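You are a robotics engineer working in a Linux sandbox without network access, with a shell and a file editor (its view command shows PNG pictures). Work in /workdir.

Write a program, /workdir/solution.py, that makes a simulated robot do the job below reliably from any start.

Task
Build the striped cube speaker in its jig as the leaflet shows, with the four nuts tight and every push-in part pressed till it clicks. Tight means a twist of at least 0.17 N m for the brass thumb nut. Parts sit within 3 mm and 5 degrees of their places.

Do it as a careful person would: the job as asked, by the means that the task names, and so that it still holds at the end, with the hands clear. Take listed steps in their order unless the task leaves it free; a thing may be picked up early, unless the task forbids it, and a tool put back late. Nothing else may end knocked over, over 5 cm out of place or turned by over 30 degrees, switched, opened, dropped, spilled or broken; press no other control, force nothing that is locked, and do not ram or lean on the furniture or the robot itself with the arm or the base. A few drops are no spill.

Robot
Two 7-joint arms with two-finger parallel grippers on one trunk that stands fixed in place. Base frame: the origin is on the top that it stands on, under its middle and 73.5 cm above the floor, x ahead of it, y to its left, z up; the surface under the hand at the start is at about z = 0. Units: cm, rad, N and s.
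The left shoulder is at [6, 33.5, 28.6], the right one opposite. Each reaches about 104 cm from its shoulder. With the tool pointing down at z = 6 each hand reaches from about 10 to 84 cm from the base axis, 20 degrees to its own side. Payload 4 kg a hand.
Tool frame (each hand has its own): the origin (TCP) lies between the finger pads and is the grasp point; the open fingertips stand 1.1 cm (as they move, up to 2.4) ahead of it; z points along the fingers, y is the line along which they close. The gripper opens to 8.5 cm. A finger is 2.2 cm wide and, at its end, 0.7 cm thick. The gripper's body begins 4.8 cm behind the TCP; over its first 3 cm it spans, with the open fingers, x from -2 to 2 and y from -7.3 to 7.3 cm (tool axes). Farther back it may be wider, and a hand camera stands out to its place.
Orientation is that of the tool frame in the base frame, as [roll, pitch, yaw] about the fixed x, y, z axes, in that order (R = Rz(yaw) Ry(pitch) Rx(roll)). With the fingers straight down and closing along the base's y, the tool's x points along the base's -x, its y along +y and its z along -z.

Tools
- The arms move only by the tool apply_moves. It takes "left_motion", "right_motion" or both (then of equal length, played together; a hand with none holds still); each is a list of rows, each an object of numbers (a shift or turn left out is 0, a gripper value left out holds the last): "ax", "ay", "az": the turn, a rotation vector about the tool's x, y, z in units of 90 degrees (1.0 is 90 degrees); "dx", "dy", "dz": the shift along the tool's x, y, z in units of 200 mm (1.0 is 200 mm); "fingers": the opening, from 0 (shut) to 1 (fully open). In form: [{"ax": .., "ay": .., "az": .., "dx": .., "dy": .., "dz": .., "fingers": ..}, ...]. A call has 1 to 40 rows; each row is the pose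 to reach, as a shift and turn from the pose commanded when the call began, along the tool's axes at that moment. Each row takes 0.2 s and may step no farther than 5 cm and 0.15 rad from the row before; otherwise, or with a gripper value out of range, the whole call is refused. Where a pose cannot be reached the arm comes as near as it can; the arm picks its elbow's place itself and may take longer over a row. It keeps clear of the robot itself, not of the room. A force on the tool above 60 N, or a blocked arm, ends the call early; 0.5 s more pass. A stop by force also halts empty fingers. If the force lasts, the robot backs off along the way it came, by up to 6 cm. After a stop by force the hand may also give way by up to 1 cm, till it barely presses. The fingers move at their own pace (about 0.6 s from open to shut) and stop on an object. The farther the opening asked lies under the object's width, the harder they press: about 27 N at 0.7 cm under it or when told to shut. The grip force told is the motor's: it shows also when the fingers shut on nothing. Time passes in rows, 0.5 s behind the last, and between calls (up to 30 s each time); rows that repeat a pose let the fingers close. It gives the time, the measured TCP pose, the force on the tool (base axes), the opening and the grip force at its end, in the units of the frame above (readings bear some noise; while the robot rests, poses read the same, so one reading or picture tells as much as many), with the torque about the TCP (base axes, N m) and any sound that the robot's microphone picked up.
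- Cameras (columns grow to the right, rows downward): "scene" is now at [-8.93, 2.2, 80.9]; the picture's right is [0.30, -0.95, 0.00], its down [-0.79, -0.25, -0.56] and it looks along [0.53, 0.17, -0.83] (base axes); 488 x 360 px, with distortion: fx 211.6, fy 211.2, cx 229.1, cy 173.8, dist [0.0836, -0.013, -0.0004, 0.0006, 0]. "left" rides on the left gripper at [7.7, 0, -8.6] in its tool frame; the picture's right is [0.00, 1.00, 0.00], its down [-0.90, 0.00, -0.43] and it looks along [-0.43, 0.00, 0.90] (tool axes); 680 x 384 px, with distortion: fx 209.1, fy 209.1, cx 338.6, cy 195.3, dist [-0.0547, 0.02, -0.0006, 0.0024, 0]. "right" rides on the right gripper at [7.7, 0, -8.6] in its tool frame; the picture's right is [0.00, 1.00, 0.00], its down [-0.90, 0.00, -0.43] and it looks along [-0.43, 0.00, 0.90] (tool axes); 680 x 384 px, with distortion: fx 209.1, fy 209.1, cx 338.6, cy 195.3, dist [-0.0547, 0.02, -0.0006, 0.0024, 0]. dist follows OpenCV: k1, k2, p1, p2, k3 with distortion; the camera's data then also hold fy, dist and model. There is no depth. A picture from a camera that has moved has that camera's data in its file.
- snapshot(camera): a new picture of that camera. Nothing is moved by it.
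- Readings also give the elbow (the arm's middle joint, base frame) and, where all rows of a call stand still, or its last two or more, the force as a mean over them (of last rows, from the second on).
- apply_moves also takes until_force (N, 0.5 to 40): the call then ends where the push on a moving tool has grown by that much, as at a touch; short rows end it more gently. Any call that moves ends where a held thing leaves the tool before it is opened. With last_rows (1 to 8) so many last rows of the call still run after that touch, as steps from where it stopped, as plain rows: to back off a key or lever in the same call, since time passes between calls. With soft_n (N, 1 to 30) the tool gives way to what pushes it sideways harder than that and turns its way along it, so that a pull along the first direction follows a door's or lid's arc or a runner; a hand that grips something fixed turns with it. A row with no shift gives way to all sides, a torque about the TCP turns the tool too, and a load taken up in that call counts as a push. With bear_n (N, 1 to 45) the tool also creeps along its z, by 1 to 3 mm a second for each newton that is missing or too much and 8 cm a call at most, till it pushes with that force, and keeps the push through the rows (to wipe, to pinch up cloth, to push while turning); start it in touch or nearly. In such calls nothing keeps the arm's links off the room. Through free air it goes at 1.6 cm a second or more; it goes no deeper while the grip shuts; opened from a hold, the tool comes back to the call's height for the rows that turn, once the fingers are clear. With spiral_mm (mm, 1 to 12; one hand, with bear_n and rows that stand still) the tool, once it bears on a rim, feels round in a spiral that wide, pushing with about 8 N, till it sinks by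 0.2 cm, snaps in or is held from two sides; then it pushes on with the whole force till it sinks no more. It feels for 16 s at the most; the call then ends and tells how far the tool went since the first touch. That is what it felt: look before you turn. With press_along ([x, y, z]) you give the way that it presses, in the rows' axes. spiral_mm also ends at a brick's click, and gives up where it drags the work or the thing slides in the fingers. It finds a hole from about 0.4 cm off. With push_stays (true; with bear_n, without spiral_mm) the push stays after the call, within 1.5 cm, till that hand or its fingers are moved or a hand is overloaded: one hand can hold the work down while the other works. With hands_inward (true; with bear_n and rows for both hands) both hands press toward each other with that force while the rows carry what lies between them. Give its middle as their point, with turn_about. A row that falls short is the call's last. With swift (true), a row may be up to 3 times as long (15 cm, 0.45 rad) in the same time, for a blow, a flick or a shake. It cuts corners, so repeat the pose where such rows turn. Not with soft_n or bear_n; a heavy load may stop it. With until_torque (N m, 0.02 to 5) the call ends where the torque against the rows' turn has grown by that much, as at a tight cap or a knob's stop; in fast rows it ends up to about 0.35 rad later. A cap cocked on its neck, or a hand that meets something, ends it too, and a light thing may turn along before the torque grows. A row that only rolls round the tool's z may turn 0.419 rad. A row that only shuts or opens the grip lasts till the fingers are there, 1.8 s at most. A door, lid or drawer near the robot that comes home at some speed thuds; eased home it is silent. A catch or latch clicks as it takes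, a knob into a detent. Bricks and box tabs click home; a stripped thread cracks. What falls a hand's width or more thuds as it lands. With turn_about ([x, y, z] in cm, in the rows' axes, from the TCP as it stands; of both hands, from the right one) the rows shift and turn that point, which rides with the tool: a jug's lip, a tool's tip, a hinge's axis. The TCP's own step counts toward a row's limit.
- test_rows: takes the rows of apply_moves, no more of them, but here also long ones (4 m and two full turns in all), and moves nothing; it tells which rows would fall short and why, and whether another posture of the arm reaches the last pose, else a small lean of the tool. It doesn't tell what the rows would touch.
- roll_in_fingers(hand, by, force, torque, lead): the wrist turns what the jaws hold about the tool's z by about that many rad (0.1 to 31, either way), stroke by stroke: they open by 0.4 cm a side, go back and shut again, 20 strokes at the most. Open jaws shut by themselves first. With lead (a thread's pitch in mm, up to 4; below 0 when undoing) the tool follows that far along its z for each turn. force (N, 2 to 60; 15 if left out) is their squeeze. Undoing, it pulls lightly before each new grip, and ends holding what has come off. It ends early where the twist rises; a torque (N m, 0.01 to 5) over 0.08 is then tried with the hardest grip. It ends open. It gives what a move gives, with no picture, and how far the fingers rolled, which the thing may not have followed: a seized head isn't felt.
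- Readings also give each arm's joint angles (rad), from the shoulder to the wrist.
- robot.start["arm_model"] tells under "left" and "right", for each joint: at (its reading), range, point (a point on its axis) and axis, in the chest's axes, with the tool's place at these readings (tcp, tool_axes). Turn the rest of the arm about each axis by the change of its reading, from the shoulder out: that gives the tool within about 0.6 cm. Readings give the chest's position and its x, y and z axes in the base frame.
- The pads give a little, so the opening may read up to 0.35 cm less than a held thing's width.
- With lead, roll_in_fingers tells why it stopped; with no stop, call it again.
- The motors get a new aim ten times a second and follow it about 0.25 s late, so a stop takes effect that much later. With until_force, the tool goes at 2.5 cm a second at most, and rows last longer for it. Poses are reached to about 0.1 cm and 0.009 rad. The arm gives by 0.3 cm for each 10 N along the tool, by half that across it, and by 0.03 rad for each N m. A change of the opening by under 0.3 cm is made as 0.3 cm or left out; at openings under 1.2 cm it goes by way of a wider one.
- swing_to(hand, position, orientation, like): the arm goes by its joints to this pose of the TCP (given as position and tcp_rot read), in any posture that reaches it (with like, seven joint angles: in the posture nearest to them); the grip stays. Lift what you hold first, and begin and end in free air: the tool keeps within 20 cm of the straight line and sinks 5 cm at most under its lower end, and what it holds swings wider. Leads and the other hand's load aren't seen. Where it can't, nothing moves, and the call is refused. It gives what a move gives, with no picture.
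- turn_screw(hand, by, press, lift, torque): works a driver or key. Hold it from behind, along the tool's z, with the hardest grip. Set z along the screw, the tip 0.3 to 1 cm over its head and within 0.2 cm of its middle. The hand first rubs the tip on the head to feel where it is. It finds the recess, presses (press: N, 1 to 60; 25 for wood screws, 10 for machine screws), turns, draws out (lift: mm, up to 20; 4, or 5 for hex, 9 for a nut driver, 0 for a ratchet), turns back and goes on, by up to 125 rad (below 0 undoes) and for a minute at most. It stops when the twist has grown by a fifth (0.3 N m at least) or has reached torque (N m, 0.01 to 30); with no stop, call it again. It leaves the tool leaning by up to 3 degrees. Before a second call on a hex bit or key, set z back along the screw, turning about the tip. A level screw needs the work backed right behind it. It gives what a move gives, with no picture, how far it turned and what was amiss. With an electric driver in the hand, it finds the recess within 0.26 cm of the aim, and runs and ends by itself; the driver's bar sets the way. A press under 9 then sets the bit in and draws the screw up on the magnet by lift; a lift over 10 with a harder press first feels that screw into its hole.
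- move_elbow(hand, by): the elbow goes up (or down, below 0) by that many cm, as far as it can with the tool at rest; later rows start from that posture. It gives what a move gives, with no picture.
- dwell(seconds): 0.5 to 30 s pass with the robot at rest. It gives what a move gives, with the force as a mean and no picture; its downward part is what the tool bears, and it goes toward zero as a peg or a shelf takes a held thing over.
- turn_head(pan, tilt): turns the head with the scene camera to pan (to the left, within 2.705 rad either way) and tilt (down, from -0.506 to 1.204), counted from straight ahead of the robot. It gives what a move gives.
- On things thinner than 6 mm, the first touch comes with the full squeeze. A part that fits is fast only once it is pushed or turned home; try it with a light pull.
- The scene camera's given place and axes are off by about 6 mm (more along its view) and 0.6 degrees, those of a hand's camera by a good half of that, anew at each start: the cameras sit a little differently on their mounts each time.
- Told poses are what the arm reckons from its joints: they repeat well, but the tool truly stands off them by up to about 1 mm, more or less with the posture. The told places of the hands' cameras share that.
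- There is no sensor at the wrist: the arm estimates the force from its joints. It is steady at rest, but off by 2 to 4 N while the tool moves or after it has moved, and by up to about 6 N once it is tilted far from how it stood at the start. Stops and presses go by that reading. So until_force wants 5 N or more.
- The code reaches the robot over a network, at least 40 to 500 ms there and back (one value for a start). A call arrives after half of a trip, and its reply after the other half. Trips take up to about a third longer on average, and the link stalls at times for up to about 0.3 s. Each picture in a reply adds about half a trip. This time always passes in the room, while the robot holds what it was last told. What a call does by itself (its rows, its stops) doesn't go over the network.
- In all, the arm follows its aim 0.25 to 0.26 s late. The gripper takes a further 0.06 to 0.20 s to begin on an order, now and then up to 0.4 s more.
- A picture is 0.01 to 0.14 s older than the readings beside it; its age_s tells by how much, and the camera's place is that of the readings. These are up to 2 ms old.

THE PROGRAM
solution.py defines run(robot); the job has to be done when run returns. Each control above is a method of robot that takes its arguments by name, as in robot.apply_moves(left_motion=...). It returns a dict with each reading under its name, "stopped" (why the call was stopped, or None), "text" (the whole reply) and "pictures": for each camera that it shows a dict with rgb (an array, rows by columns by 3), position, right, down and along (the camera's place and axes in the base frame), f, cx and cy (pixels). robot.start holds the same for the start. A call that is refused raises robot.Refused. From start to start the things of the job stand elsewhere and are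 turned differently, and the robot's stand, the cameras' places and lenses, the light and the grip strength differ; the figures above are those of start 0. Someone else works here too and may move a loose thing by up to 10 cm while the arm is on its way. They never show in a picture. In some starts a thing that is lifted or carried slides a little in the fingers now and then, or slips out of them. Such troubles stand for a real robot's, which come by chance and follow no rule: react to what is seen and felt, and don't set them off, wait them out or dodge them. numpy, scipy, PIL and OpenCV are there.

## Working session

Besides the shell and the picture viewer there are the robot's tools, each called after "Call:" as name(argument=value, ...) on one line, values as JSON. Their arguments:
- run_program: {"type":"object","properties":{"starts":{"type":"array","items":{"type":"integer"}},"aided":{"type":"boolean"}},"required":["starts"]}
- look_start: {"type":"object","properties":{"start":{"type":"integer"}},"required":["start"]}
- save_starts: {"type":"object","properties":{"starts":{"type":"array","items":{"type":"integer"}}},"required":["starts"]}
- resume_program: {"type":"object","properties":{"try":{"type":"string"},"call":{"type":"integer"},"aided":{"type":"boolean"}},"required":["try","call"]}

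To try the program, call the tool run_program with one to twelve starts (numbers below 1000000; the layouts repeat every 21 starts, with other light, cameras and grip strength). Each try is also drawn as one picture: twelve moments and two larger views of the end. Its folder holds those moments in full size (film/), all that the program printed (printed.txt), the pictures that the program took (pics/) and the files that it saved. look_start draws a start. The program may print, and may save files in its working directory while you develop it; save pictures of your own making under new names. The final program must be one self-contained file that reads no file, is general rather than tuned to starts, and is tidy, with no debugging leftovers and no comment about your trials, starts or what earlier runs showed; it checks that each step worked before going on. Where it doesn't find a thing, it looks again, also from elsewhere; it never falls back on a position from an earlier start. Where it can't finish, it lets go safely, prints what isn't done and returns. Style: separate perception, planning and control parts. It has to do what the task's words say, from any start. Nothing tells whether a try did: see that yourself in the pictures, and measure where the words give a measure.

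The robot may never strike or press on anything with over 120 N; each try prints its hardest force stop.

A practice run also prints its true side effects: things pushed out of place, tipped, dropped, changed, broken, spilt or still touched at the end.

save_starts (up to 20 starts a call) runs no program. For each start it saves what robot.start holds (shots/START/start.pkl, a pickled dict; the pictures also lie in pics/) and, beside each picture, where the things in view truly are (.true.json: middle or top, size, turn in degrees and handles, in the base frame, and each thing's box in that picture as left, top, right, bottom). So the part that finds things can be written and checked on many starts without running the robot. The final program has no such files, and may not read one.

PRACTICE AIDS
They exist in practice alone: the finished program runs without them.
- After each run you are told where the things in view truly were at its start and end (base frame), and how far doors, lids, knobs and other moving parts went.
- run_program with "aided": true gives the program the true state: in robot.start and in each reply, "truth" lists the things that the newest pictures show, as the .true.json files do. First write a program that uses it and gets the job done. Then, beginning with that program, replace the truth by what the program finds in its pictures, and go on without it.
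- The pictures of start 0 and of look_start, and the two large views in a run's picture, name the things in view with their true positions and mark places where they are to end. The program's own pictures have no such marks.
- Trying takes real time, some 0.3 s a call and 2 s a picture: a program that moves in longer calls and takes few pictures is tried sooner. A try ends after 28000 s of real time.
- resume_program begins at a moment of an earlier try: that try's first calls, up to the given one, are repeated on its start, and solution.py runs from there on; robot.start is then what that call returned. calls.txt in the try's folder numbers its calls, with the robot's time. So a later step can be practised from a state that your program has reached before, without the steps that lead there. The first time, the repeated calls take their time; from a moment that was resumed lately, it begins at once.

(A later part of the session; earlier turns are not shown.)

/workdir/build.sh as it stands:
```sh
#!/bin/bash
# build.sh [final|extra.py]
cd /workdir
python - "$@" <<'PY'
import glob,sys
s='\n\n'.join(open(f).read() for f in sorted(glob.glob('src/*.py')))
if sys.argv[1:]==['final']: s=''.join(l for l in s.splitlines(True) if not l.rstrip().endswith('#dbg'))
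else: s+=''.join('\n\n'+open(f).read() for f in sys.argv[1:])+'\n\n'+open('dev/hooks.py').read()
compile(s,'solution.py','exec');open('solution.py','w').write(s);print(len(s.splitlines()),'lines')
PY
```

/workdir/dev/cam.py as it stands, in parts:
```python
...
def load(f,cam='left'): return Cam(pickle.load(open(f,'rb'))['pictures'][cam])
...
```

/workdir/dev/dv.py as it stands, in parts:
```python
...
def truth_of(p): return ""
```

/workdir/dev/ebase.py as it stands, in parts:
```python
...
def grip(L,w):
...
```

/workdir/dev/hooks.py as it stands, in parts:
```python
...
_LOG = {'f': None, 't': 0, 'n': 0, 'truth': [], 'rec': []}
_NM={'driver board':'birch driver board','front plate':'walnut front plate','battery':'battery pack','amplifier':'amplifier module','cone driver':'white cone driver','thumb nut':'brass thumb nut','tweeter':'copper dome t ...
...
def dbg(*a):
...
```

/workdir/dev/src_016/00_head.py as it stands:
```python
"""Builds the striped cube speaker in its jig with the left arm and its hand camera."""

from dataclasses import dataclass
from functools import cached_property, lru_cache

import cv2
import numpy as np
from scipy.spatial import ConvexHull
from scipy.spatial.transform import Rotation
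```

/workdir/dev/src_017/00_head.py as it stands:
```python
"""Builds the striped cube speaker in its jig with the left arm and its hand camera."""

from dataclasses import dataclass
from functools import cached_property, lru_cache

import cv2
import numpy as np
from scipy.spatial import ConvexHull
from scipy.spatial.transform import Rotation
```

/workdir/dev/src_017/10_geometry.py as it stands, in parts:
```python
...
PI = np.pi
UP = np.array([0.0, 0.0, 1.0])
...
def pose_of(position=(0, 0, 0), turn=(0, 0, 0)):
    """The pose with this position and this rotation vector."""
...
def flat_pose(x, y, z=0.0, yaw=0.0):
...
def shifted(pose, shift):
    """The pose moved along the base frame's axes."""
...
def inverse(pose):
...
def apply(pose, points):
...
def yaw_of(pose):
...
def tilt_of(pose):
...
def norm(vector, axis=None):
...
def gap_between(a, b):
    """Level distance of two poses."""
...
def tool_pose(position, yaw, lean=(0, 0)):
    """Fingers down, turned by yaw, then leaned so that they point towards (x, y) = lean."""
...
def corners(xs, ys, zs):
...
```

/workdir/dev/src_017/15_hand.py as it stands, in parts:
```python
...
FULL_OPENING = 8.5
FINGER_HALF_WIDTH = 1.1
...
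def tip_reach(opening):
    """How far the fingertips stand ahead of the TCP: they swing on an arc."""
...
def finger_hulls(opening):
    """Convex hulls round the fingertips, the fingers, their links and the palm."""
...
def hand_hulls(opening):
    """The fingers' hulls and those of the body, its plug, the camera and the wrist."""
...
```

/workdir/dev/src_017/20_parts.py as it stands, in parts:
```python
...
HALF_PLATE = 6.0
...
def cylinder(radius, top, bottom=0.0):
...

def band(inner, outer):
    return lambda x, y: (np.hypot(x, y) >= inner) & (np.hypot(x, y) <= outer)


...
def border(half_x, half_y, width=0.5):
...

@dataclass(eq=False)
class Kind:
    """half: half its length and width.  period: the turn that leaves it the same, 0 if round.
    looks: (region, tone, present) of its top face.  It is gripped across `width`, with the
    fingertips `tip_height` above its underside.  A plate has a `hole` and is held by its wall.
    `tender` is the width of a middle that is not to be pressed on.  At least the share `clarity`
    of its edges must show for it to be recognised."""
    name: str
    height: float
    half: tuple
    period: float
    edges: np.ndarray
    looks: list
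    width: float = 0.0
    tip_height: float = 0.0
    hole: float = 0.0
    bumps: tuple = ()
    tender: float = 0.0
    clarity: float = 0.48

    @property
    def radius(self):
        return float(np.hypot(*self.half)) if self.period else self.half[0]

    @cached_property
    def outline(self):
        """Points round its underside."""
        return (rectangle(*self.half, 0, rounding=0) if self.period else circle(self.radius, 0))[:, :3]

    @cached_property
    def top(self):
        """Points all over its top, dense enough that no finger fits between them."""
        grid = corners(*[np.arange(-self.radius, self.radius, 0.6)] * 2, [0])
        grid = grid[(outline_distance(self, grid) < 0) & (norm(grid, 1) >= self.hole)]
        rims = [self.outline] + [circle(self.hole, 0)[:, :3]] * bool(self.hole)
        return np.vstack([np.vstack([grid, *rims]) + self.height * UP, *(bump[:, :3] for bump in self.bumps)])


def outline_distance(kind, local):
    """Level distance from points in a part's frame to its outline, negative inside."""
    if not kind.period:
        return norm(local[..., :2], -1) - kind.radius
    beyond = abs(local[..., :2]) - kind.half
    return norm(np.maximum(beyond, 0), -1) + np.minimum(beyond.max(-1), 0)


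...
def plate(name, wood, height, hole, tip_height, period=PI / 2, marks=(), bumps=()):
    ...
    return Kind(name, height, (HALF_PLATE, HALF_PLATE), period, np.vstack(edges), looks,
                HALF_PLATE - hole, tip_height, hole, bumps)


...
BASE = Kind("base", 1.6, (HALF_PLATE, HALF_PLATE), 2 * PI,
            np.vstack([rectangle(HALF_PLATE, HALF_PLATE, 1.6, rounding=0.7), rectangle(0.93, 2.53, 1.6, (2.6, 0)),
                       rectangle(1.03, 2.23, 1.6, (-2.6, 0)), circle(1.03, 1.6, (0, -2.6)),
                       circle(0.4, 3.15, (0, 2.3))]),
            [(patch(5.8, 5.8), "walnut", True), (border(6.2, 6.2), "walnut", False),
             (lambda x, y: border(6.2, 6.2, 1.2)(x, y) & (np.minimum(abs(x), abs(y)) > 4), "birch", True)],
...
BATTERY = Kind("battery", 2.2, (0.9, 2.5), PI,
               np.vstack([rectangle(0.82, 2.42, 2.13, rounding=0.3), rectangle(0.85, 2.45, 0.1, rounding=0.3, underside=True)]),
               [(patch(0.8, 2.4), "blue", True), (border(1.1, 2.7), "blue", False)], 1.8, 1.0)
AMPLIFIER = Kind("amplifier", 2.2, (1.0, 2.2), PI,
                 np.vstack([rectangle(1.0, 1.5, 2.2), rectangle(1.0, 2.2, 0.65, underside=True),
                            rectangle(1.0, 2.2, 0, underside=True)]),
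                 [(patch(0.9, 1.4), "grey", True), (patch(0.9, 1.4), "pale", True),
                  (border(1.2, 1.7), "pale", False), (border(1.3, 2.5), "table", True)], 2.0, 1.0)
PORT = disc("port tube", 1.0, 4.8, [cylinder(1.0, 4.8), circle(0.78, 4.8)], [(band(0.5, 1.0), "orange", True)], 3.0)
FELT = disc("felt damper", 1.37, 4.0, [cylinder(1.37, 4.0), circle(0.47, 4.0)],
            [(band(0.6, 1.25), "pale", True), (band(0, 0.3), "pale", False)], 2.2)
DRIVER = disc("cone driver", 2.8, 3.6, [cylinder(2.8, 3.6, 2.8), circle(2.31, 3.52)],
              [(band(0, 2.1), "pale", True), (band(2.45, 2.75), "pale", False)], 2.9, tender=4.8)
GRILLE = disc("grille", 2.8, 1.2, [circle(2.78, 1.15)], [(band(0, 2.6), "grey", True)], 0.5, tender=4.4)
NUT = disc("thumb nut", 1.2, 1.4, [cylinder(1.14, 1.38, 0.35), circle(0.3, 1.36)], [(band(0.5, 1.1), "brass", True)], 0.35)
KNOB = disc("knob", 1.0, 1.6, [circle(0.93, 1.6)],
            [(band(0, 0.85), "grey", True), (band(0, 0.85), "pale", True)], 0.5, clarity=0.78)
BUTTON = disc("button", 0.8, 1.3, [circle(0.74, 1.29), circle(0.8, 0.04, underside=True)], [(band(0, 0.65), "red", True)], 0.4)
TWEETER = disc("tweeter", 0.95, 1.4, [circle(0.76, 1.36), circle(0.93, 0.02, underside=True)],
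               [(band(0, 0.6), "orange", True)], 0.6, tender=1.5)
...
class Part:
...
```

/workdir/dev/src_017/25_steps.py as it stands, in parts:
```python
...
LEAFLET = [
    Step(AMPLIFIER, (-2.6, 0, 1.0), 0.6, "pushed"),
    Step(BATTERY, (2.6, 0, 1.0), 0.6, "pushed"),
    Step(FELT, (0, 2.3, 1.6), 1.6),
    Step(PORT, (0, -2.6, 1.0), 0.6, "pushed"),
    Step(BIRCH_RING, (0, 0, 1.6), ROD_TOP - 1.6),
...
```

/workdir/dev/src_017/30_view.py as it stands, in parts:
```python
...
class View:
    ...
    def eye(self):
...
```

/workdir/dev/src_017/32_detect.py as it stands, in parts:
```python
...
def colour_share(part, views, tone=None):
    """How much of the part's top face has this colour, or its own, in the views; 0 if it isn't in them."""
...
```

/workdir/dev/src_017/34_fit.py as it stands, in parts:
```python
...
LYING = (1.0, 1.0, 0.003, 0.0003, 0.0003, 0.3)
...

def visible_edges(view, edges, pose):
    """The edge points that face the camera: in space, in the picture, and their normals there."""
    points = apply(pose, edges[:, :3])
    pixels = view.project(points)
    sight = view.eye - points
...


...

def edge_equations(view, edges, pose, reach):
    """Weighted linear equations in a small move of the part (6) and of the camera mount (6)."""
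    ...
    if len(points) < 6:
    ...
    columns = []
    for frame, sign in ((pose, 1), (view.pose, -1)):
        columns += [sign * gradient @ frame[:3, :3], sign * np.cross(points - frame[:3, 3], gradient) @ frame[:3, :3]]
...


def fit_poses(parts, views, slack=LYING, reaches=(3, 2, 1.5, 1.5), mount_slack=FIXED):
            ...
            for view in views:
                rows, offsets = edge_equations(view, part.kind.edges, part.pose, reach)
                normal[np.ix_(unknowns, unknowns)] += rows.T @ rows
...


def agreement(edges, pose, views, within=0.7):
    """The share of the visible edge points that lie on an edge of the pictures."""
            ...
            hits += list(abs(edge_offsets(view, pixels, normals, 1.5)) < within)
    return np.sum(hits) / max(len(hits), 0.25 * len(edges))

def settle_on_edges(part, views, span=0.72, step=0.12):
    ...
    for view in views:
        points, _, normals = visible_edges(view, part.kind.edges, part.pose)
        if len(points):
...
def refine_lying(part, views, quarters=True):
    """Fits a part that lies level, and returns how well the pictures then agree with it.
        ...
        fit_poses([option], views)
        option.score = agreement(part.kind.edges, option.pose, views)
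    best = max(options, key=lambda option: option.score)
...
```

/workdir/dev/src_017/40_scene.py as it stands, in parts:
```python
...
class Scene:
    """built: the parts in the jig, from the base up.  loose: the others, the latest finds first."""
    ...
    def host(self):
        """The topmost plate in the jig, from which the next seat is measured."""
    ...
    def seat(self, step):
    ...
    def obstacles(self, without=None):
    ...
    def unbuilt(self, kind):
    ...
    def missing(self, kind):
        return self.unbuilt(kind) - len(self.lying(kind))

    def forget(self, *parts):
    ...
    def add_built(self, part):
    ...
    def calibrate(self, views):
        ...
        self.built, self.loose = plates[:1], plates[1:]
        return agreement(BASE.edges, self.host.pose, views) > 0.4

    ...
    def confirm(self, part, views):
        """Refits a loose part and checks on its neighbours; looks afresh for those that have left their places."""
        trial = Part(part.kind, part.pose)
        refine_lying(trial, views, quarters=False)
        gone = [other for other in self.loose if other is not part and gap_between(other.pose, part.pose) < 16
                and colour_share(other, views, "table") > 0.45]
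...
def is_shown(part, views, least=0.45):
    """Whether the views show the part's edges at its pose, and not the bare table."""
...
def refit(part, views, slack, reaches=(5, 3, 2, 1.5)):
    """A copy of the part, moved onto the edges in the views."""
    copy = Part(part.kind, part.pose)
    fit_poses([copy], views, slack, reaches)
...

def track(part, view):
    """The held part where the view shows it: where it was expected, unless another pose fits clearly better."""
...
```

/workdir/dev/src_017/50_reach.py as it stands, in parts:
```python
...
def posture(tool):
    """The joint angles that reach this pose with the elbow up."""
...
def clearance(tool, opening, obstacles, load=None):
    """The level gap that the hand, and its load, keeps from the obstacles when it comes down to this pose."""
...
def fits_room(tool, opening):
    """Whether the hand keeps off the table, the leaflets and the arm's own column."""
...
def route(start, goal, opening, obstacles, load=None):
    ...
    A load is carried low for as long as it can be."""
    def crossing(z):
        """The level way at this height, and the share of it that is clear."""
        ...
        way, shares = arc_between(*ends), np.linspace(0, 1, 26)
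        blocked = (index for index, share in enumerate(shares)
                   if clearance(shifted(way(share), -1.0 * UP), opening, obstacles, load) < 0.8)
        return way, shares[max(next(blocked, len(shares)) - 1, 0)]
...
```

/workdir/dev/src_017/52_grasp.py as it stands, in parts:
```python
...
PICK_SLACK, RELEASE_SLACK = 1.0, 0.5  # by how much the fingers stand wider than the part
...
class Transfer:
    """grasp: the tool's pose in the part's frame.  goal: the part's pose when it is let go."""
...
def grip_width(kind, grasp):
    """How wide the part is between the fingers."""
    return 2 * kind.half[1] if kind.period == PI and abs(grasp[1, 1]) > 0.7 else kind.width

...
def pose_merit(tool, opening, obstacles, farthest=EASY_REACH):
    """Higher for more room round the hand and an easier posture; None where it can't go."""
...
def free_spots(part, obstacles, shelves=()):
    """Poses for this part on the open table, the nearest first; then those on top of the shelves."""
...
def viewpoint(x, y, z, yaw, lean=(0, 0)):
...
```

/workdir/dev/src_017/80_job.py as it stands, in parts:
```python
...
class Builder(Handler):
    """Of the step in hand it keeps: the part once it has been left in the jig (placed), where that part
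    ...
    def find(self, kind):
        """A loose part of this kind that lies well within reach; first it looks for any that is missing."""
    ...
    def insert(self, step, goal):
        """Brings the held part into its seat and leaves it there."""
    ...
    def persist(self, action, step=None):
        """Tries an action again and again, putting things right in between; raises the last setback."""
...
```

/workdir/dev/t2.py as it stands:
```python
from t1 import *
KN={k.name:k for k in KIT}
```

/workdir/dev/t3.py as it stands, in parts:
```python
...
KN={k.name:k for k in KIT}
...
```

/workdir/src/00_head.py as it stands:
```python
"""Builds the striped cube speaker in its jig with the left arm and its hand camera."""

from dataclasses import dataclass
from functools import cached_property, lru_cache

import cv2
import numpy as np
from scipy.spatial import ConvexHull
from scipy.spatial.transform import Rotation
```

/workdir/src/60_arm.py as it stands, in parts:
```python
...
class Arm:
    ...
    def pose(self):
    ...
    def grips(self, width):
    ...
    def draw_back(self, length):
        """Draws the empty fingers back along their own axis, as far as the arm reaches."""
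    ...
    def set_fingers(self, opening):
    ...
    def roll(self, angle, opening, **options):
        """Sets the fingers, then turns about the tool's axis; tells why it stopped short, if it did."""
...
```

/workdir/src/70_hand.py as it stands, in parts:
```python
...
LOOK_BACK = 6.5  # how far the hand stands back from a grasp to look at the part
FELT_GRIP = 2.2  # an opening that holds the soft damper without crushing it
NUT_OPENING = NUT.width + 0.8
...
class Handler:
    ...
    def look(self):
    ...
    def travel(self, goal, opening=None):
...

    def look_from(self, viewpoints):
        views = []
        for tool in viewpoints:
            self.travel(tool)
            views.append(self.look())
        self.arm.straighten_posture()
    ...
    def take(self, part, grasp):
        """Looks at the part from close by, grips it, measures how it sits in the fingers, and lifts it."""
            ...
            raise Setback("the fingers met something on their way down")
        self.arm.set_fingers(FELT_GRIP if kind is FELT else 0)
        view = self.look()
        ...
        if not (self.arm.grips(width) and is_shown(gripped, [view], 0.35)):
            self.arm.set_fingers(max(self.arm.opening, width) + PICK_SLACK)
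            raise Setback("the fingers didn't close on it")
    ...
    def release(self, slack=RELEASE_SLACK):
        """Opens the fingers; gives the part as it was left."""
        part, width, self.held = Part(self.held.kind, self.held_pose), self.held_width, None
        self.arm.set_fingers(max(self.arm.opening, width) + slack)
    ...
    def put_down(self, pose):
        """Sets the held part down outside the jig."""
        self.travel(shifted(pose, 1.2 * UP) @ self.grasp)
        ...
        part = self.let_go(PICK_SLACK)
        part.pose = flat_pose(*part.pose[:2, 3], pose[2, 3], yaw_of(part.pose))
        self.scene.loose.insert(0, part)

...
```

```bash
cd /workdir && python - <<'E'
p='src/20_parts.py';s=open(p).read()
s=s.replace('''def band(inner, outer):''','''def drum(radius, bottom, top):
    return cylinder(radius, top, bottom)[:, :3]


def block(half_x, half_y, bottom, top):
    return corners((-half_x, half_x), (-half_y, half_y), (bottom, top))


def band(inner, outer):''')
s=s.replace('''    of its edges must show for it to be recognised."""''','''    of its edges must show for it to be recognised.  solids: the corners of the convex bodies that
    it is made of, the widest first.  A `reversible` part is the same either way up."""''')
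s=s.replace('''    clarity: float = 0.48
''','''    clarity: float = 0.48
    solids: tuple = ()
    reversible: bool = False

    def __post_init__(self):
        self.solids = self.solids or [block(*self.half, 0, self.height) if self.period else drum(self.radius, 0, self.height)]
        self.middle = self.height / 2 * UP
''')
s=s.replace('''

def outline_distance(''','''
    @cached_property
    def bulk(self):
        """Points all through it."""
        grid = corners(*[np.linspace(0.15 - half, half - 0.15, int(2 + 3.4 * half)) for half in (*self.half, self.height / 2)])
        grid = np.c_[grid + self.middle, np.ones(len(grid))]
        inside = [(grid @ ConvexHull(solid).equations.T).max(1) < -0.05 for solid in self.solids]
        return grid[np.any(inside, 0) & (norm(grid[:, :2], 1) >= self.hole + 0.1 * bool(self.hole)), :3]


def outline_distance(''')
s=s.replace('''                HALF_PLATE - hole, tip_height, hole, bumps)''','''                HALF_PLATE - hole, tip_height, hole, bumps, reversible=not bumps)''')
s=s.replace('''(border(1.3, 2.5), "table", True)], 2.0, 1.0)''','''(border(1.3, 2.5), "table", True)], 2.0, 1.0,
                 solids=[block(1.0, 2.2, 0, 0.65), block(1.0, 1.5, 0.65, 2.2)])''')
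s=s.replace('''"orange", True)], 3.0)''','''"orange", True)], 3.0,
            reversible=True)''')
s=s.replace('''"pale", False)], 2.2)''','''"pale", False)], 2.2, reversible=True)''')
s=s.replace('''2.9, tender=4.8)''','''2.9, tender=4.8,
              solids=[drum(2.8, 2.8, 3.6), drum(1.9, 0, 2.8)])''')
s=s.replace('''"brass", True)], 0.35)''','''"brass", True)], 0.35,
           solids=[drum(1.18, 0.35, 1.4), drum(0.8, 0, 0.35)])''')
s+='''

class Fallen(Part):
    """A part that doesn't stand level on its underside."""

    @property
    def top(self):
        return apply(self.pose, np.vstack([self.kind.top, self.kind.outline, self.kind.bulk]))
'''
open(p,'w').write(s)
p='src/52_grasp.py';s=open(p).read()
s=s.replace('''    return 2 * kind.half[1] if kind.period == PI and abs(grasp[1, 1]) > 0.7 else kind.width''','''    sizes = [kind.width, kind.width if kind.hole else 2 * kind.half[1], kind.height]
    return sizes[abs(grasp[:3, 1]).argmax()]''')
open(p,'w').write(s)
E
cat > src/54_righting.py <<'E'
# ======================================================================================
# Planning: how to stand a fallen part up again, by a quarter turn at a time.
# ======================================================================================

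STEEPEST = 1.05  # lean of the hand
NOTCH = PI / 16
ATTITUDES = np.array([tool_pose((0, 0, 0), 0, lean) for lean in
                      [(k * NOTCH, 0) for k in range(-4, 6)] + [(0, k * NOTCH) for k in (-4, -2, 2, 4)]])
SAFE_TILT = 0.42  # as a share of the slope at which a part tips over
HIGHEST_DROP = 0.5


def holds(kind):
    """Frames at the points where the fingers can meet the part; they close along y."""
    low, high = kind.solids[0][:, 2].min(), kind.solids[0][:, 2].max()
    by_faces = pose_of(turn=(PI / 2, 0, 0))
    if kind.hole:
        wall = pose_of((0, (kind.hole + HALF_PLATE) / 2, kind.height / 2))
        return [flat_pose(0, 0, 0, turn) @ wall @ way for turn in np.arange(4) * PI / 2 for way in (np.eye(4), by_faces)]
    if kind.period:
        frames = [flat_pose(0, y, (low + high) / 2, PI / 2) for y in (0, -1, 1)] + [flat_pose(0, 0, (low + high) / 2)]
    else:
        frames = [flat_pose(0, 0, z, turn) for z in np.linspace(low + 0.3, high - 0.3, 3) for turn in np.arange(8) * PI / 8]
    return frames + [pose_of(kind.middle) @ by_faces] * (not kind.tender)


@lru_cache(maxsize=None)
def all_round_grasps(kind):
    """Tool poses in the part's frame from every side, and for each how much less sure it is than a full grip."""
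    found, costs = [], []
    for hold in holds(kind):
        reach = tip_reach(grip_width(kind, hold))
        for angle, camera_side in corners(np.arange(32) * NOTCH, (0, PI), [0])[:, :2]:
            aim = hold @ pose_of(turn=(0, angle, 0)) @ flat_pose(0, 0, 0, camera_side)
            if apply(inverse(aim), kind.bulk)[:, 2].min() > -5:
                for aside, depth in corners((0, -0.6, 0.6), (0.8, 0.3), [0])[:, :2]:
                    found.append(aim @ pose_of((aside, 0, depth - reach)))
                    costs.append(0.3 * abs(aside) + 0.6 * (0.8 - depth) + 0.15 * norm(hold[:3, 3] - kind.middle) * (not kind.hole))
    return np.array(found), np.array(costs)


def way_of_lying(kind, ups):
    """For directions of up in the part's frame: how many quarter turns from upright it comes to rest,
    and how near it is to tipping another way, from 0 to 1."""
    sideways = abs(ups[..., :2]) if kind.period else norm(ups[..., :2], -1)[..., None] * (1, 0)
    slopes = np.concatenate([sideways, abs(ups[..., 2:])], -1) / (*kind.half, kind.height / 2)
    turns = np.where(slopes.argmax(-1) < 2, 1, np.where((ups[..., 2] > 0) | kind.reversible, 0, 2))
    slopes.sort(-1)
    return turns, slopes[..., 1] / slopes[..., 2]


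def fingertips_over(kind, grasps, ups):
    """How far the fingertips stand above the part's lowest point, for each grasp with its direction of up."""
    tips = grasps[:, :3, 3] + np.array([tip_reach(grip_width(kind, grasp)) for grasp in grasps])[:, None] * grasps[:, :3, 2]
    spread = np.array([(FINGER_HALF_WIDTH, grip_width(kind, grasp) / 2 + 1.2) for grasp in grasps])
    lowest = np.sum(tips * ups, -1) - np.sum(abs(np.einsum("gij,...gi->...gj", grasps[:, :3, :2], ups)) * spread, -1)
    return lowest - (ups @ np.vstack(kind.solids).T).min(-1)


def turnings(part, obstacles, most_turns=2):
    """Pairs of a grasp that the hand can reach and an attitude in which to set the part down, with the
    quarter turns that are then still wanting and the height of the drop; the most promising first."""
    kind, up = part.kind, part.pose[2, :3]
    grasps, costs = all_round_grasps(kind)
    leans = np.arccos(np.clip(-grasps[:, :3, 2] @ up, -1, 1))
    grasps, costs = grasps[leans < STEEPEST], (costs + 0.3 * leans)[leans < STEEPEST]
    clear = fingertips_over(kind, grasps, np.tile(up, (len(grasps), 1))) > 0.15
    grasps, costs = grasps[clear], costs[clear]
    ups = np.einsum("gij,aj->agi", grasps[:, :3, :3], ATTITUDES[:, 2, :3])
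    turns, tilts = way_of_lying(kind, ups)
    drops = np.maximum(0.1 - fingertips_over(kind, grasps, ups), 0)
    costs = costs + 10 * turns + 1.5 * tilts + 1.5 * drops + 0.3 * np.arccos(-ATTITUDES[:, 2, 2:3])
    costs[(tilts > SAFE_TILT) | (drops > HIGHEST_DROP) | (turns > most_turns)] = np.inf
    merits = {}
    for least in (0.45, 0):
        for attitude, index in zip(*np.unravel_index(np.argsort(costs, None)[:np.isfinite(costs).sum()], costs.shape)):
            grasp = grasps[index]
            if index not in merits:
                merits[index] = pose_merit(part.pose @ grasp, grip_width(kind, grasp) + PICK_SLACK, obstacles)
            if merits[index] is not None and merits[index] > least:
                yield grasp, ATTITUDES[attitude], turns[attitude, index], drops[attitude, index]
E
```

```text
(no output)
```

```bash
cd /workdir && cat >> src/54_righting.py <<'E'


def on_table(kind, pose, height=0.0):
    """The pose moved up or down till the part's lowest point is at this height."""
    return shifted(pose, (height - apply(pose, np.vstack(kind.solids))[:, 2].min()) * UP)


def settled(kind, pose):
    """The pose in which a part comes to rest when it is let go on the table."""
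    up = pose[2, :3]
    if way_of_lying(kind, up)[0] != 1:
        side = up * UP
    else:
        side = up * (1, 1, 0) if not kind.period else up * np.eye(3)[(abs(up[:2]) / kind.half).argmax()]
    tip = pose_of(kind.middle, Rotation.align_vectors([up], [side])[0].as_rotvec()) @ pose_of(-kind.middle)
    return on_table(kind, pose @ tip)


def plan_righting(part, obstacles):
    """A way to set the part down on the open table, upright or else so that it can be turned further; or None."""
    kind = part.kind
    spots = list(free_spots(part, obstacles))
    spots = spots[::1 + len(spots) // 14]
    for grasp, attitude, turns, drop in islice(turnings(part, obstacles), 30):
        lying = attitude @ inverse(grasp)
        lying = on_table(kind, shifted(lying, -apply(lying, kind.middle)), drop)
        goals = [flat_pose(*spot[:2, 3], 0, yaw) @ lying for spot in spots
                 for yaw in np.arange(0, 2 * PI, PI / 2 if kind.hole else PI / 6)]
        ranked = []
        for goal in goals:
            merit = pose_merit(goal @ grasp, grip_width(kind, grasp) + PICK_SLACK, obstacles)
            if merit is not None and merit > ROOMY:
                ranked.append(Transfer(grasp, goal, merit - 0.2 * abs(posture(goal @ grasp)[4]) - 0.005 * gap_between(goal, part.pose)))
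        for option in sorted(ranked, key=lambda option: -option.merit)[:20]:
            if not turns or any(turnings(Fallen(kind, settled(kind, option.goal)), obstacles, turns - 1, [ROOMY])):
                return option
    return None
E
python - <<'E'
p='/workdir/src/54_righting.py';s=open(p).read()
s=s.replace('most_turns=2):','most_turns=2, least_merits=(ROOMY, 0)):').replace('for least in (0.45, 0):','for least in least_merits:').replace('HIGHEST_DROP = 0.5\n','HIGHEST_DROP = 0.5\nROOMY = 0.45\n')
open(p,'w').write(s)
p='/workdir/src/00_head.py';s=open(p).read()
s=s.replace('lru_cache\n','lru_cache\nfrom itertools import islice\n');open(p,'w').write(s)
E
cat dev/t3.py | head -12; cat > dev/p3.py <<'E'
"""righting planner on random toppled poses: p3.py seed n"""
from t3 import *
def gap(a,b):
    t=a.top;u=b.top;return norm(t[::2,None,:2]-u[None,::2,:2],-1).min() if gap_between(a.pose,b.pose)<14 else 9
def trial(seed):
    rng=np.random.default_rng(seed);s=seed%20
    m,P=pickle.load(open(f'det{s}.pkl','rb'));P=[Part(KN[n],p) for n,p in P];S=Scene();S.built=P[:1];S.loose=P[1:]
    i=rng.choice([0,1,2,3,9,11,12,15,16,18,19])
    for st in LEAFLET[:i]:
        p=S.lying(st.kind)[0];S.forget(p);p.pose=S.seat(st);S.add_built(p)
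    st=LEAFLET[i];p=S.lying(st.kind)[0];S.forget(p);k=p.kind
    up=rng.choice([PI/2,PI/2,PI]) if k is not GRILLE else PI
    for _ in range(300):
        a=rng.uniform();xy=a*p.pose[:2,3]+(1-a)*S.host.pose[:2,3]+rng.normal(0,3,2)
        q=Fallen(k,on_table(k,flat_pose(*xy,0,rng.uniform(-PI,PI))@pose_of(turn=(0,up,0))))
        if q.top[:,1].min()>2 and q.top[:,1].max()<38.5 and all(gap(q,x)>.35 for x in S.built+S.loose) and gap_between(q.pose,S.host.pose)>8: break
    o=[];ok=False;g0=min(gap(q,x) for x in S.built+S.loose);xy=q.pose[:2,3].round(0)
    for n in range(4):
        t0=time.time();t=plan_righting(q,S.obstacles());dt=time.time()-t0
        if not t: o.append(f'NONE {dt:.0f}s');break
        turns,tilt=way_of_lying(k,t.goal[2,:3]);lean=lambda T:np.degrees(np.arccos(-T[2,2]))
        o.append(f'[{lean(q.pose@t.grasp):.0f}>{lean(t.goal@t.grasp):.0f} t{turns} r{tilt:.2f} d{apply(t.goal,np.vstack(k.solids))[:,2].min():.1f} w{grip_width(k,t.grasp):.1f} {dt:.0f}s]')
        q=Fallen(k,settled(k,t.goal))
        if not turns: ok=True;break
    print(seed,k.name[:8],f'{up:.1f}',xy,f'gap {g0:.1f}',*o,flush=True);return ok
a,n=map(int,sys.argv[1:3]);print('ok',sum(trial(k) for k in range(a,a+n)),'of',n)
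E
cd dev && timeout 550 python p3.py 0 30
```

```text
from t2 import *
KN={k.name:k for k in KIT}
def loaded(s):
    cam,V,T=views(s);m,P=pickle.load(open(f'det{s}.pkl','rb'));cam.mount=m
    return cam,V,T,[Part(KN[n],p) for n,p in P]
if __name__=='__main__':
    o=[]
    for s in (0,1,3,9,12,13,16,19):
        cam,V,T,P=loaded(s);tv=TopView(V);b=tv.find(BUTTON,1,[],0.0)[0]
        a=np.array([v.sample(v.tone,v.project(apply(b.pose,[[0,0,1.7]]))[None])[0,0] for v in V if off_plumb(v,b.pose)<.8 and v.shows(v.project(apply(b.pose,[[0,0,1.7]])))[0]])
        print(s,b.pose[:2,3],round(b.score,2),a.min(0),a.max(0))
    for s in (10,14,17):
0 tweeter 1.6 [27. 36.] gap 9.0 [23>45 t0 r0.31 d-0.0 w1.9 0s]
1 thumb nu 1.6 [35. 31.] gap 1.7 [0>0 t1 r0.00 d0.0 w1.4 0s] [34>45 t0 r0.12 d-0.0 w2.4 0s]
2 tweeter 1.6 [45.  9.] gap 2.5 [23>23 t1 r0.00 d0.0 w1.9 0s] [23>45 t0 r0.31 d-0.0 w1.9 0s]
3 knob 1.6 [53. 12.] gap 2.2 [23>45 t0 r0.33 d0.0 w2.0 0s]
4 button 3.1 [62. 26.] gap 7.2 [56>23 t1 r0.24 d0.0 w1.6 0s] [56>23 t0 r0.16 d0.0 w1.6 0s]
5 button 3.1 [63. 22.] gap 2.1 [56>23 t1 r0.24 d0.1 w1.6 0s] [56>23 t0 r0.16 d-0.0 w1.6 0s]
6 cone dri 1.6 [60. 26.] gap 1.2 [23>56 t0 r0.13 d-0.0 w5.6 0s]
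7 grille 3.1 [53. 26.] gap 5.7 [45>45 t1 r0.00 d0.0 w5.6 0s] [11>45 t0 r0.14 d0.0 w5.6 0s]
8 button 1.6 [49. 29.] gap 4.2 [0>0 t1 r0.00 d0.0 w1.6 0s] [23>45 t0 r0.34 d0.3 w1.6 0s]
9 cone dri 3.1 [62. 31.] gap 6.1 NONE 8s
10 knob 3.1 [46. 15.] gap 2.5 [45>45 t1 r0.00 d0.1 w2.0 0s] [56>34 t0 r0.00 d-0.0 w2.0 0s]
11 battery 1.6 [47. 24.] gap 0.7 [0>11 t1 r0.07 d0.0 w2.2 0s] [0>0 t1 r0.00 d0.0 w2.2 0s] [0>0 t1 r0.00 d0.0 w2.2 0s] [0>0 t1 r0.00 d0.0 w2.2 0s]
12 thumb nu 1.6 [48. 31.] gap 2.0 [23>45 t0 r0.24 d-0.0 w2.4 0s]
13 tweeter 3.1 [44. 33.] gap 9.0 [34>45 t1 r0.27 d0.0 w1.9 0s] [22>45 t0 r0.31 d0.0 w1.9 0s]
14 battery 3.1 [49. 21.] gap 0.7 [34>56 t1 r0.00 d0.0 w1.8 0s] [34>45 t0 r0.09 d0.0 w1.8 0s]
15 grille 3.1 [57. 30.] gap 9.0 [45>45 t1 r0.00 d0.0 w5.6 0s] [23>45 t0 r0.09 d0.0 w5.6 0s]
16 thumb nu 1.6 [46. 24.] gap 3.9 [23>45 t0 r0.24 d-0.0 w2.4 0s]
17 knob 3.1 [59. 11.] gap 1.1 [56>34 t1 r0.00 d0.0 w2.0 0s] [23>45 t0 r0.33 d0.0 w2.0 0s]
18 tweeter 1.6 [39. 20.] gap 9.0 [0>0 t1 r0.00 d0.0 w1.9 0s] [0>0 t1 r0.00 d0.0 w1.9 0s] [0>0 t1 r0.00 d0.0 w1.9 0s] [0>0 t1 r0.00 d0.0 w1.9 0s]
19 thumb nu 1.6 [39. 32.] gap 6.7 [34>45 t0 r0.12 d-0.0 w2.4 0s]
20 tweeter 1.6 [44. 24.] gap 5.2 [11>11 t1 r0.00 d0.0 w1.9 0s] [23>45 t0 r0.31 d-0.0 w1.9 0s]
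21 port tub 3.1 [36. 23.] gap 4.0 [0>0 t0 r0.00 d0.0 w2.0 0s]
22 knob 1.6 [44. 12.] gap 4.7 [23>23 t1 r0.00 d0.0 w2.0 0s] [0>0 t1 r0.00 d0.0 w1.6 0s] [0>0 t1 r0.00 d0.0 w1.6 0s] [0>0 t1 r0.00 d0.0 w1.6 0s]
23 amplifie 3.1 [44. 21.] gap 0.7 [45>34 t1 r0.40 d0.0 w2.0 0s] [11>45 t0 r0.33 d0.0 w2.0 0s]
24 cone dri 1.6 [60. 24.] gap 1.6 [25>11 t1 r0.00 d0.0 w5.6 0s] [45>45 t0 r0.00 d0.0 w5.6 0s]
25 thumb nu 1.6 [49. 29.] gap 4.0 [45>45 t0 r0.00 d-0.0 w2.4 0s]
26 tweeter 1.6 [37. 17.] gap 9.0 [23>45 t0 r0.31 d-0.0 w1.9 0s]
27 amplifie 3.1 [38. 21.] gap 2.1 [34>56 t1 r0.00 d0.0 w2.0 0s] [23>45 t0 r0.21 d-0.0 w2.0 0s]
28 button 3.1 [57. 25.] gap 1.2 [45>34 t1 r0.24 d0.3 w1.6 0s] [45>23 t0 r0.34 d0.0 w1.6 0s]
29 grille 3.1 [48. 30.] gap 9.0 [45>45 t1 r0.00 d0.0 w5.6 0s] [23>45 t0 r0.09 d0.0 w5.6 0s]
ok 26 of 30
```

```bash
cd /workdir && python - <<'E'
p='/workdir/src/54_righting.py';s=open(p).read()
a=s.index('def fingertips_over');b=s.index('def turnings')
s=s[:a]+'''def hand_over(kind, grasps, ups):
    """How far the hand stands above the part's lowest point, for each grasp with its direction of up."""
    widths = np.array([grip_width(kind, grasp) for grasp in grasps])
    lowest = np.sum(grasps[:, :3, 3] * ups, -1) - (ups @ np.vstack(kind.solids).T).min(-1)
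    for width in set(widths):
        hulls = finger_hulls(width) + hand_hulls(width + PICK_SLACK)[2:]
        margins = np.concatenate([np.full(len(hull), 0.35 * (index >= 8)) for index, hull in enumerate(hulls)])
        in_tool = np.einsum("gij,...gi->...gj", grasps[widths == width, :3, :3], ups[..., widths == width, :])
        lowest[..., widths == width] += (in_tool @ np.vstack(hulls).T - margins).min(-1)
    return lowest


'''+s[b:]
s=s.replace('fingertips_over','hand_over')
open(p,'w').write(s)
E
cd dev && timeout 550 python p3.py 0 80 | grep -E "NONE|ok|(\].*){3}\]|[3-9]s\]"
```

```text
9 cone dri 3.1 [62. 31.] gap 6.1 NONE 5s
11 battery 1.6 [47. 24.] gap 0.7 [0>11 t1 r0.07 d0.0 w2.2 0s] [0>0 t1 r0.00 d0.0 w5.0 0s] [0>0 t1 r0.00 d0.0 w5.0 0s] [0>0 t1 r0.00 d0.0 w5.0 0s]
30 battery 1.6 [42. 25.] gap 3.0 [0>0 t1 r0.00 d0.0 w5.0 0s] [0>0 t1 r0.00 d0.0 w5.0 0s] [0>0 t1 r0.00 d0.0 w5.0 0s] [0>0 t1 r0.00 d0.0 w5.0 0s]
34 amplifie 1.6 [39. 28.] gap 1.6 NONE 1s
42 amplifie 3.1 [37. 22.] gap 1.5 NONE 1s
49 amplifie 1.6 [39. 24.] gap 0.8 NONE 2s
51 cone dri 3.1 [58. 22.] gap 0.7 NONE 0s
56 cone dri 3.1 [60. 24.] gap 2.1 NONE 4s
68 thumb nu 1.6 [44. 32.] gap 0.4 NONE 0s
69 amplifie 1.6 [47. 22.] gap 0.7 NONE 1s
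72 grille 3.1 [57. 21.] gap 0.5 [23>23 t2 r0.00 d0.0 w5.6 0s] [56>34 t1 r0.00 d0.0 w5.6 0s] [34>34 t0 r0.09 d0.0 w5.6 0s]
79 battery 3.1 [47. 19.] gap 0.8 [23>23 t2 r0.00 d0.0 w1.8 0s] [45>45 t1 r0.00 d0.0 w1.8 0s] [34>45 t0 r0.09 d0.0 w1.8 0s]
ok 70 of 80
```

```bash
cd /workdir && python - <<'E'
p='/workdir/src/54_righting.py';s=open(p).read()
s=s.replace('''        frames = [flat_pose(0, y, (low + high) / 2, PI / 2) for y in (0, -1, 1)] + [flat_pose(0, 0, (low + high) / 2)]''',
'''        frames = [flat_pose(0, 1.0 * side, (low + high) / 2, PI / 2) for side in (0, -1, 1)]
        frames += [flat_pose(0.5 * side, 0, (low + high) / 2) for side in (0, -1, 1)]''')
open(p,'w').write(s)
E
cd dev && cat > x.py <<'E'
from t3 import *
m,P=pickle.load(open(f'det10.pkl','rb'));P=[Part(KN[n],p) for n,p in P];S=Scene();S.built=P[:1];S.loose=P[1:]
for k in (BATTERY,AMPLIFIER):
  p=S.lying(k)[0];S.forget(p)
  q=Fallen(k,on_table(k,flat_pose(42,25,0,0.3)@pose_of(turn=(0,PI/2,0))))
  print(len(list(free_spots(q,S.obstacles()))))
  for g,a,t,d in islice(turnings(q,np.zeros((1,3))),8): print(np.degrees(np.arccos(-(q.pose@g)[2,2])).round(),np.degrees(np.arccos(-a[2,2])).round(),t,d.round(2),grip_width(k,g),a[2,0].round(2))
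E
python x.py;  timeout 550 python p3.py 0 80 | grep -E "NONE|ok|(\].*){3}\]|[3-9]s\]"
```

```text
4
45.0 45.0 0 0.0 5.0 0.71
45.0 34.0 0 0.0 5.0 0.56
34.0 45.0 0 0.0 5.0 0.71
45.0 34.0 0 0.04 5.0 0.56
45.0 34.0 0 0.0 5.0 0.56
34.0 45.0 0 0.0 5.0 0.71
45.0 34.0 0 0.36 5.0 0.56
45.0 45.0 0 0.41 5.0 0.71
11
34.0 45.0 0 0.05 4.4 0.71
45.0 34.0 0 0.35 4.4 0.56
34.0 45.0 0 0.48 4.4 0.71
0.0 0.0 1 0.0 2.2 0.0
0.0 0.0 1 0.0 2.2 0.0
0.0 0.0 1 0.0 4.4 0.0
0.0 0.0 1 0.0 4.4 0.0
0.0 0.0 1 0.0 2.2 0.0
9 cone dri 3.1 [62. 31.] gap 6.1 NONE 4s
11 battery 1.6 [47. 24.] gap 0.7 [0>0 t1 r0.00 d0.0 w2.2 0s] [11>11 t1 r0.00 d0.0 w5.0 0s] [45>34 t0 r0.24 d0.0 w5.0 0s]
51 cone dri 3.1 [58. 22.] gap 0.7 NONE 0s
56 cone dri 3.1 [60. 24.] gap 2.1 NONE 5s
68 thumb nu 1.6 [44. 32.] gap 0.4 NONE 0s
72 grille 3.1 [57. 21.] gap 0.5 [23>23 t2 r0.00 d0.0 w5.6 0s] [56>34 t1 r0.00 d0.0 w5.6 0s] [34>34 t0 r0.09 d0.0 w5.6 0s]
79 battery 3.1 [47. 19.] gap 0.8 [23>23 t2 r0.00 d0.0 w1.8 0s] [45>45 t1 r0.00 d0.0 w1.8 0s] [34>45 t0 r0.09 d0.0 w1.8 0s]
ok 76 of 80
```

```bash
cd /workdir && python - <<'E'
import re
def edit(p,*pairs):
    s=open(p).read()
    for a,b in pairs:
        assert a in s,(p,a)
        s=s.replace(a,b)
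    open(p,'w').write(s)
s=open('src/20_parts.py').read()
s=s[:s.index('@dataclass(eq=False)\nclass Part:')]+'''@dataclass(eq=False)
class Part:
    """A part that stands level on its underside, or is held nearly so."""
    kind: Kind
    pose: np.ndarray
    score: float = 0.0

    def at(self, pose):
        return type(self)(self.kind, pose)

    @property
    def top(self):
        """The points that the hand has to keep clear of."""
        return apply(self.pose, self.kind.top)

    def edges(self, eye):
        """The edges that may show from this point of its frame."""
        return self.kind.edges


class Fallen(Part):
    """A part that may lie in any way."""

    @property
    def top(self):
        return apply(self.pose, np.vstack([self.kind.top, self.kind.outline, self.kind.bulk]))

    def edges(self, eye):
        return np.vstack([contour(self.kind.solids, eye), self.kind.face_edges])
'''
s=s.replace('''def band(inner, outer):''','''def contour(solids, eye):
    """Edge points along which the convex bodies together stand out against their background."""
    axes = np.linalg.svd(solids[0].mean(0, keepdims=True) - eye)[2]

    def seen_flat(points):
        local = (points - eye) @ axes.T
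        return (local[:, 1:] / local[:, :1]).astype(np.float32)

    loops = [solid[cv2.convexHull(seen_flat(solid), returnPoints=False)[:, 0]] for solid in solids]
    rows = []
    for loop in loops:
        sides = np.roll(loop, -1, 0) - loop
        ends = np.cumsum(norm(sides, 1))
        marks = np.arange(0.1, ends[-1], 0.25)
        index = np.searchsorted(ends, marks)
        along = sides[index] / norm(sides[index], 1)[:, None]
        points = (loop + sides)[index] - (ends[index] - marks)[:, None] * along
        free = np.ones(len(points), bool)
        for other in (seen_flat(other) for other in loops if other is not loop):
            free &= [cv2.pointPolygonTest(other, point.tolist(), False) < 0 for point in seen_flat(points)]
        rows.append(np.hstack([points, along, (eye - points) / norm(eye - points, 1)[:, None]])[free])
    return np.vstack(rows)


def band(inner, outer):''')
s=s.replace('''    @cached_property
    def bulk(self):''','''    @cached_property
    def face_edges(self):
        """The edges that show on its top and on its underside."""
        above = self.edges[self.edges[:, 8] == 1]
        below = above * (1, 1, -1, 1, 1, 1, 1, 1, -1) + np.eye(9)[2] * self.height if self.reversible else self.underside
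        return np.vstack([above, *below])

    @cached_property
    def bulk(self):''')
s=s.replace('''    reversible: bool = False
''','''    reversible: bool = False
    underside: tuple = ()
''')
open('src/20_parts.py','w').write(s)
edit('src/34_fit.py',
('''def visible_edges(view, edges, pose):
    """The edge points that face the camera: in space, in the picture, and their normals there."""
''','''def visible_edges(view, part):
    """The edge points that face the camera: in space, in the picture, and their normals there."""
    pose = part.pose
    edges = part.edges(apply(inverse(pose), view.eye))
'''),
('def edge_equations(view, edges, pose, reach):','def edge_equations(view, part, reach):'),
('visible_edges(view, edges, pose)','visible_edges(view, part)'),
('((pose, 1), (view.pose, -1))','((part.pose, 1), (view.pose, -1))'),
('edge_equations(view, part.kind.edges, part.pose, reach)','edge_equations(view, part, reach)'),
('def agreement(edges, pose, views, within=0.7):','def agreement(part, views, within=0.7):'),
('0.25 * len(edges)','0.25 * len(part.kind.edges)'),
('visible_edges(view, part.kind.edges, part.pose)','visible_edges(view, part)'),
('agreement(part.kind.edges, option.pose, views)','agreement(option, views)'))
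for p in ('src/40_scene.py','src/70_hand.py','src/80_job.py'):
    s=open(p).read()
    s=s.replace('agreement(BASE.edges, self.host.pose, views)','agreement(self.host, views)')
    s=re.sub(r'agreement\((?:\w+\.)*kind\.edges, (\w+)\.pose,',r'agreement(\1,',s)
    open(p,'w').write(s)
edit('src/40_scene.py',('copy = Part(part.kind, part.pose)','copy = part.at(part.pose)'),
('return self.unbuilt(kind) - len(self.lying(kind))','return max(self.unbuilt(kind) - len(self.lying(kind)), 0)'),
('''        trial = Part(part.kind, part.pose)
        refine_lying(trial, views, quarters=False)
''','''        trial = part.at(part.pose)
        if not isinstance(part, Fallen):
            refine_lying(trial, views, quarters=False)
'''),
('''def track(part, view):''','''def as_gripped(part, grasp, view):
    """The part on which the fingers have just closed, where the view shows it; None if it isn't there."""
    between = view.tool @ inverse(grasp)
    if isinstance(part, Fallen):
        return part.at(between)
    gripped = refit(part.at(flat_pose(*between[:2, 3], part.pose[2, 3], yaw_of(between))), [view], LYING)
    dbg('take', part.kind.name, 'off', (inverse(view.tool) @ gripped.pose - inverse(grasp))[:3, 3], 'agree', agreement(gripped, [view]), colour_share(gripped, [view], "table"), 'w', view.opening, truth_of(gripped))  #dbg
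    return gripped if is_shown(gripped, [view], 0.35) else None


def track(part, view):'''))
s=open('src/70_hand.py').read()
a=s.index("        self.arm.set_fingers(FELT_GRIP");b=s.index("            self.arm.set_fingers(max(self.arm.opening, width) + PICK_SLACK)")
s=s[:a]+'''        self.arm.set_fingers(width - FELT_SQUEEZE if kind is FELT else 0)
        view = self.look()
        gripped = as_gripped(part, grasp, view)
        if not (gripped and self.arm.grips(width)):
'''+s[b:]
open('src/70_hand.py','w').write(s)
edit('src/70_hand.py',('FELT_GRIP = 2.2  # an opening that holds the soft damper without crushing it','FELT_SQUEEZE = 0.54  # holds the soft damper without crushing it'),
('Part(self.held.kind, self.held_pose), self.held_width','self.held.at(self.held_pose), self.held_width'),
('''        """Sets the held part down outside the jig."""''','''        """Sets the held part down outside the jig.  One that had fallen or is set down aslant has to be found anew."""'''),
('''        part.pose = flat_pose(*part.pose[:2, 3], pose[2, 3], yaw_of(part.pose))
        self.scene.loose.insert(0, part)''','''        if not isinstance(part, Fallen) and tilt_of(pose) < 0.01:
            self.scene.loose.insert(0, part.at(flat_pose(*part.pose[:2, 3], pose[2, 3], yaw_of(part.pose))))'''))
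edit('src/50_reach.py',('''                   if clearance(shifted(way(share), -1.0 * UP), opening, obstacles, load) < 0.8)''','''                   if not passes(way(share)))'''),
('''    def crossing(z):''','''    def passes(tool):
        return (clearance(shifted(tool, -1.0 * UP), opening, obstacles, load) > 0.8
                and (load is None or apply(tool, load)[:, 2].min() > 0.5))

    def crossing(z):'''),
('''        blocked = (index for index, share in enumerate(shares)
                   if not passes(way(share)))''','''        blocked = (index for index, share in enumerate(shares) if not passes(way(share)))'''))
open('src/52_grasp.py','a').write('''

def viewpoints_close(place, height, obstacles):
    """Tool poses from which the camera looks at this place from all sides, as near as there is room."""
    for yaw in (-0.8, -2.1, -3.4, -4.7):
        tool = viewpoint(*(place + (-3 * np.cos(yaw), -3 * np.sin(yaw), height)), yaw)
        for _ in range(30):
            if not fits_room(tool, FULL_OPENING):
                tool = viewpoint(*(tool[:3, 3] + (tool[1, 3] > 15, tool[1, 3] <= 15, 0)), yaw)
            elif clearance(shifted(tool, -1.5 * UP), FULL_OPENING, obstacles) < 1:
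                tool = viewpoint(*(tool[:3, 3] + UP), yaw)
            else:
                yield tool
                break
''')
edit('src/70_hand.py',('''            self.travel(tool)
            views''','''            self.travel(tool, FULL_OPENING)
            views'''))
E
grep -n "agreement" src/* | cut -c1-140
cat > dev/e_tip.py <<'E'
# dev: lays parts on their sides and heads and stands them up again, with close views of each state
_way = way_of_lying
_mode = {'down': True}
def way_of_lying(kind, ups):
    if not _mode['down']: return _way(kind, ups)
    r = kind.reversible; kind.reversible = False; turns, tilts = _way(kind, ups); kind.reversible = r
    return 2 - turns, tilts
def run(robot):
    b = Builder(robot); b.persist(b.prepare); data = []; S = b.scene
    for kind in TIP_KINDS[int(abs(np.sum(robot.start['pictures']['scene']['rgb'][::7, ::7].astype(int)))) % len(TIP_KINDS)]:
        part = b.find(kind); _mode['down'] = True
        try:
            for n in range(7):
                t = plan_righting(part, S.obstacles(part))
                if not t and _mode['down'] and n: _mode['down'] = False; t = plan_righting(part, S.obstacles(part))
                if not t: dbg('NOPLAN', kind.name); break
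                lean = lambda T: round(np.degrees(np.arccos(-T[2, 2])))
                dbg('TURN', kind.name, lean(part.pose @ t.grasp), '>', lean(t.goal @ t.grasp), way_of_lying(kind, t.goal[2, :3]), 'w', grip_width(kind, t.grasp), t.goal[:3, 3])
                if n: b.scene.confirm = lambda *a: True
                b.take(part, t.grasp); b.held = Fallen(kind, b.held.pose); b.put_down(t.goal)
                b.scene.__dict__.pop('confirm', None)
                part = Fallen(kind, settled(kind, t.goal)); S.loose.insert(0, part)
                c = apply(part.pose, kind.middle)
                views = b.look_from(viewpoints_close(c, 8 + kind.radius, S.obstacles()))
                T = sorted((t for t in _LOG['truth'] if t['name'] == _NM.get(kind.name, kind.name)), key=lambda t: norm(c - t['centre']))[:1]
                dbg('LIES', kind.name, c, round(np.degrees(tilt_of(part.pose))), T and (T[0]['centre'], T[0]['yaw'], T[0]['tilt']))
                data.append((_LOG['n'], kind.name, part.pose, T, [(p.kind.name, p.pose, isinstance(p, Fallen)) for p in S.built + S.loose[1:]], S.camera.mount, S.camera.in_tool, len(views)))
                if T and norm(c - T[0]['centre']) < 3: part.pose = shifted(part.pose, (*(T[0]['centre'] - c)[:2], 0))
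                if not way_of_lying(kind, part.pose[2, :3])[0]:
                    if not _mode['down'] or kind.reversible: break
                    _mode['down'] = False
        except Setback as s:
            dbg('FAILED', kind.name, s); b.scene.__dict__.pop('confirm', None)
            if b.held or b.arm.squeezing: b.held = None; b.arm.set_fingers(b.arm.opening + 1)
            b.arm.draw_back(2.5)
        _pk.dump(data, open('tip.pkl', 'wb'))
    b.persist(b.stand_clear)
E
cat > dev/e_cfg.py <<'E'
TIP_KINDS = [[NUT, BUTTON, KNOB, TWEETER, PORT, FELT, BATTERY, AMPLIFIER, GRILLE, DRIVER]]
E
./build.sh dev/e_cfg.py dev/e_tip.py
```

```text
src/34_fit.py:74:def agreement(part, views, within=0.7):
src/34_fit.py:108:        option.score = agreement(option, views)
src/40_scene.py:56:        return agreement(self.host, views) > 0.4
src/40_scene.py:92:            dbg('gone', [(p.kind.name, p.pose[:2, 3].round(1).tolist()) for p in gone], agreement(trial, views), colour_s
src/40_scene.py:100:    return agreement(part, views) > least and colour_share(part, views, "table") < 0.35
src/40_scene.py:116:    dbg('take', part.kind.name, 'off', (inverse(view.tool) @ gripped.pose - inverse(grasp))[:3, 3], 'agree', agreement(g
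src/40_scene.py:124:    gain = agreement(moved, [view]) - agreement(stayed, [view])
src/70_hand.py:84:        dbg('hold', 'moved', d[:3, 3], turn_of(d) * 100, 'agree', agreement(expected, [view]), agreement(seen, [view]), tr
src/70_hand.py:85:        if agreement(seen, [view]) < (0.4 if seen.kind.hole else 0.2):
src/80_job.py:143:        dbg('inspect', kind.name, (seen.pose - seat)[:3, 3], tilt_of(seen.pose), 'agree', agreement(seen, views), colour_s
1985 lines
```

```bash
cd /workdir && python - <<'E'
p='src/70_hand.py';s=open(p).read()
s=s.replace('''    def look_from(self, viewpoints):''','''    def look_from(self, viewpoints, open_wide=False):''').replace('''            self.travel(tool, FULL_OPENING)
''','''            self.travel(tool)
            if open_wide and self.arm.opening < FULL_OPENING - 0.5:
                self.arm.set_fingers(FULL_OPENING)
''')
open(p,'w').write(s)
E
sed -i 's/S.obstacles()))$/S.obstacles()), True)/' dev/e_tip.py; grep -n viewpoints_close dev/e_tip.py; ./build.sh dev/e_cfg.py dev/e_tip.py
```

```text
24:                views = b.look_from(viewpoints_close(c, 8 + kind.radius, S.obstacles()), True)
1987 lines
```

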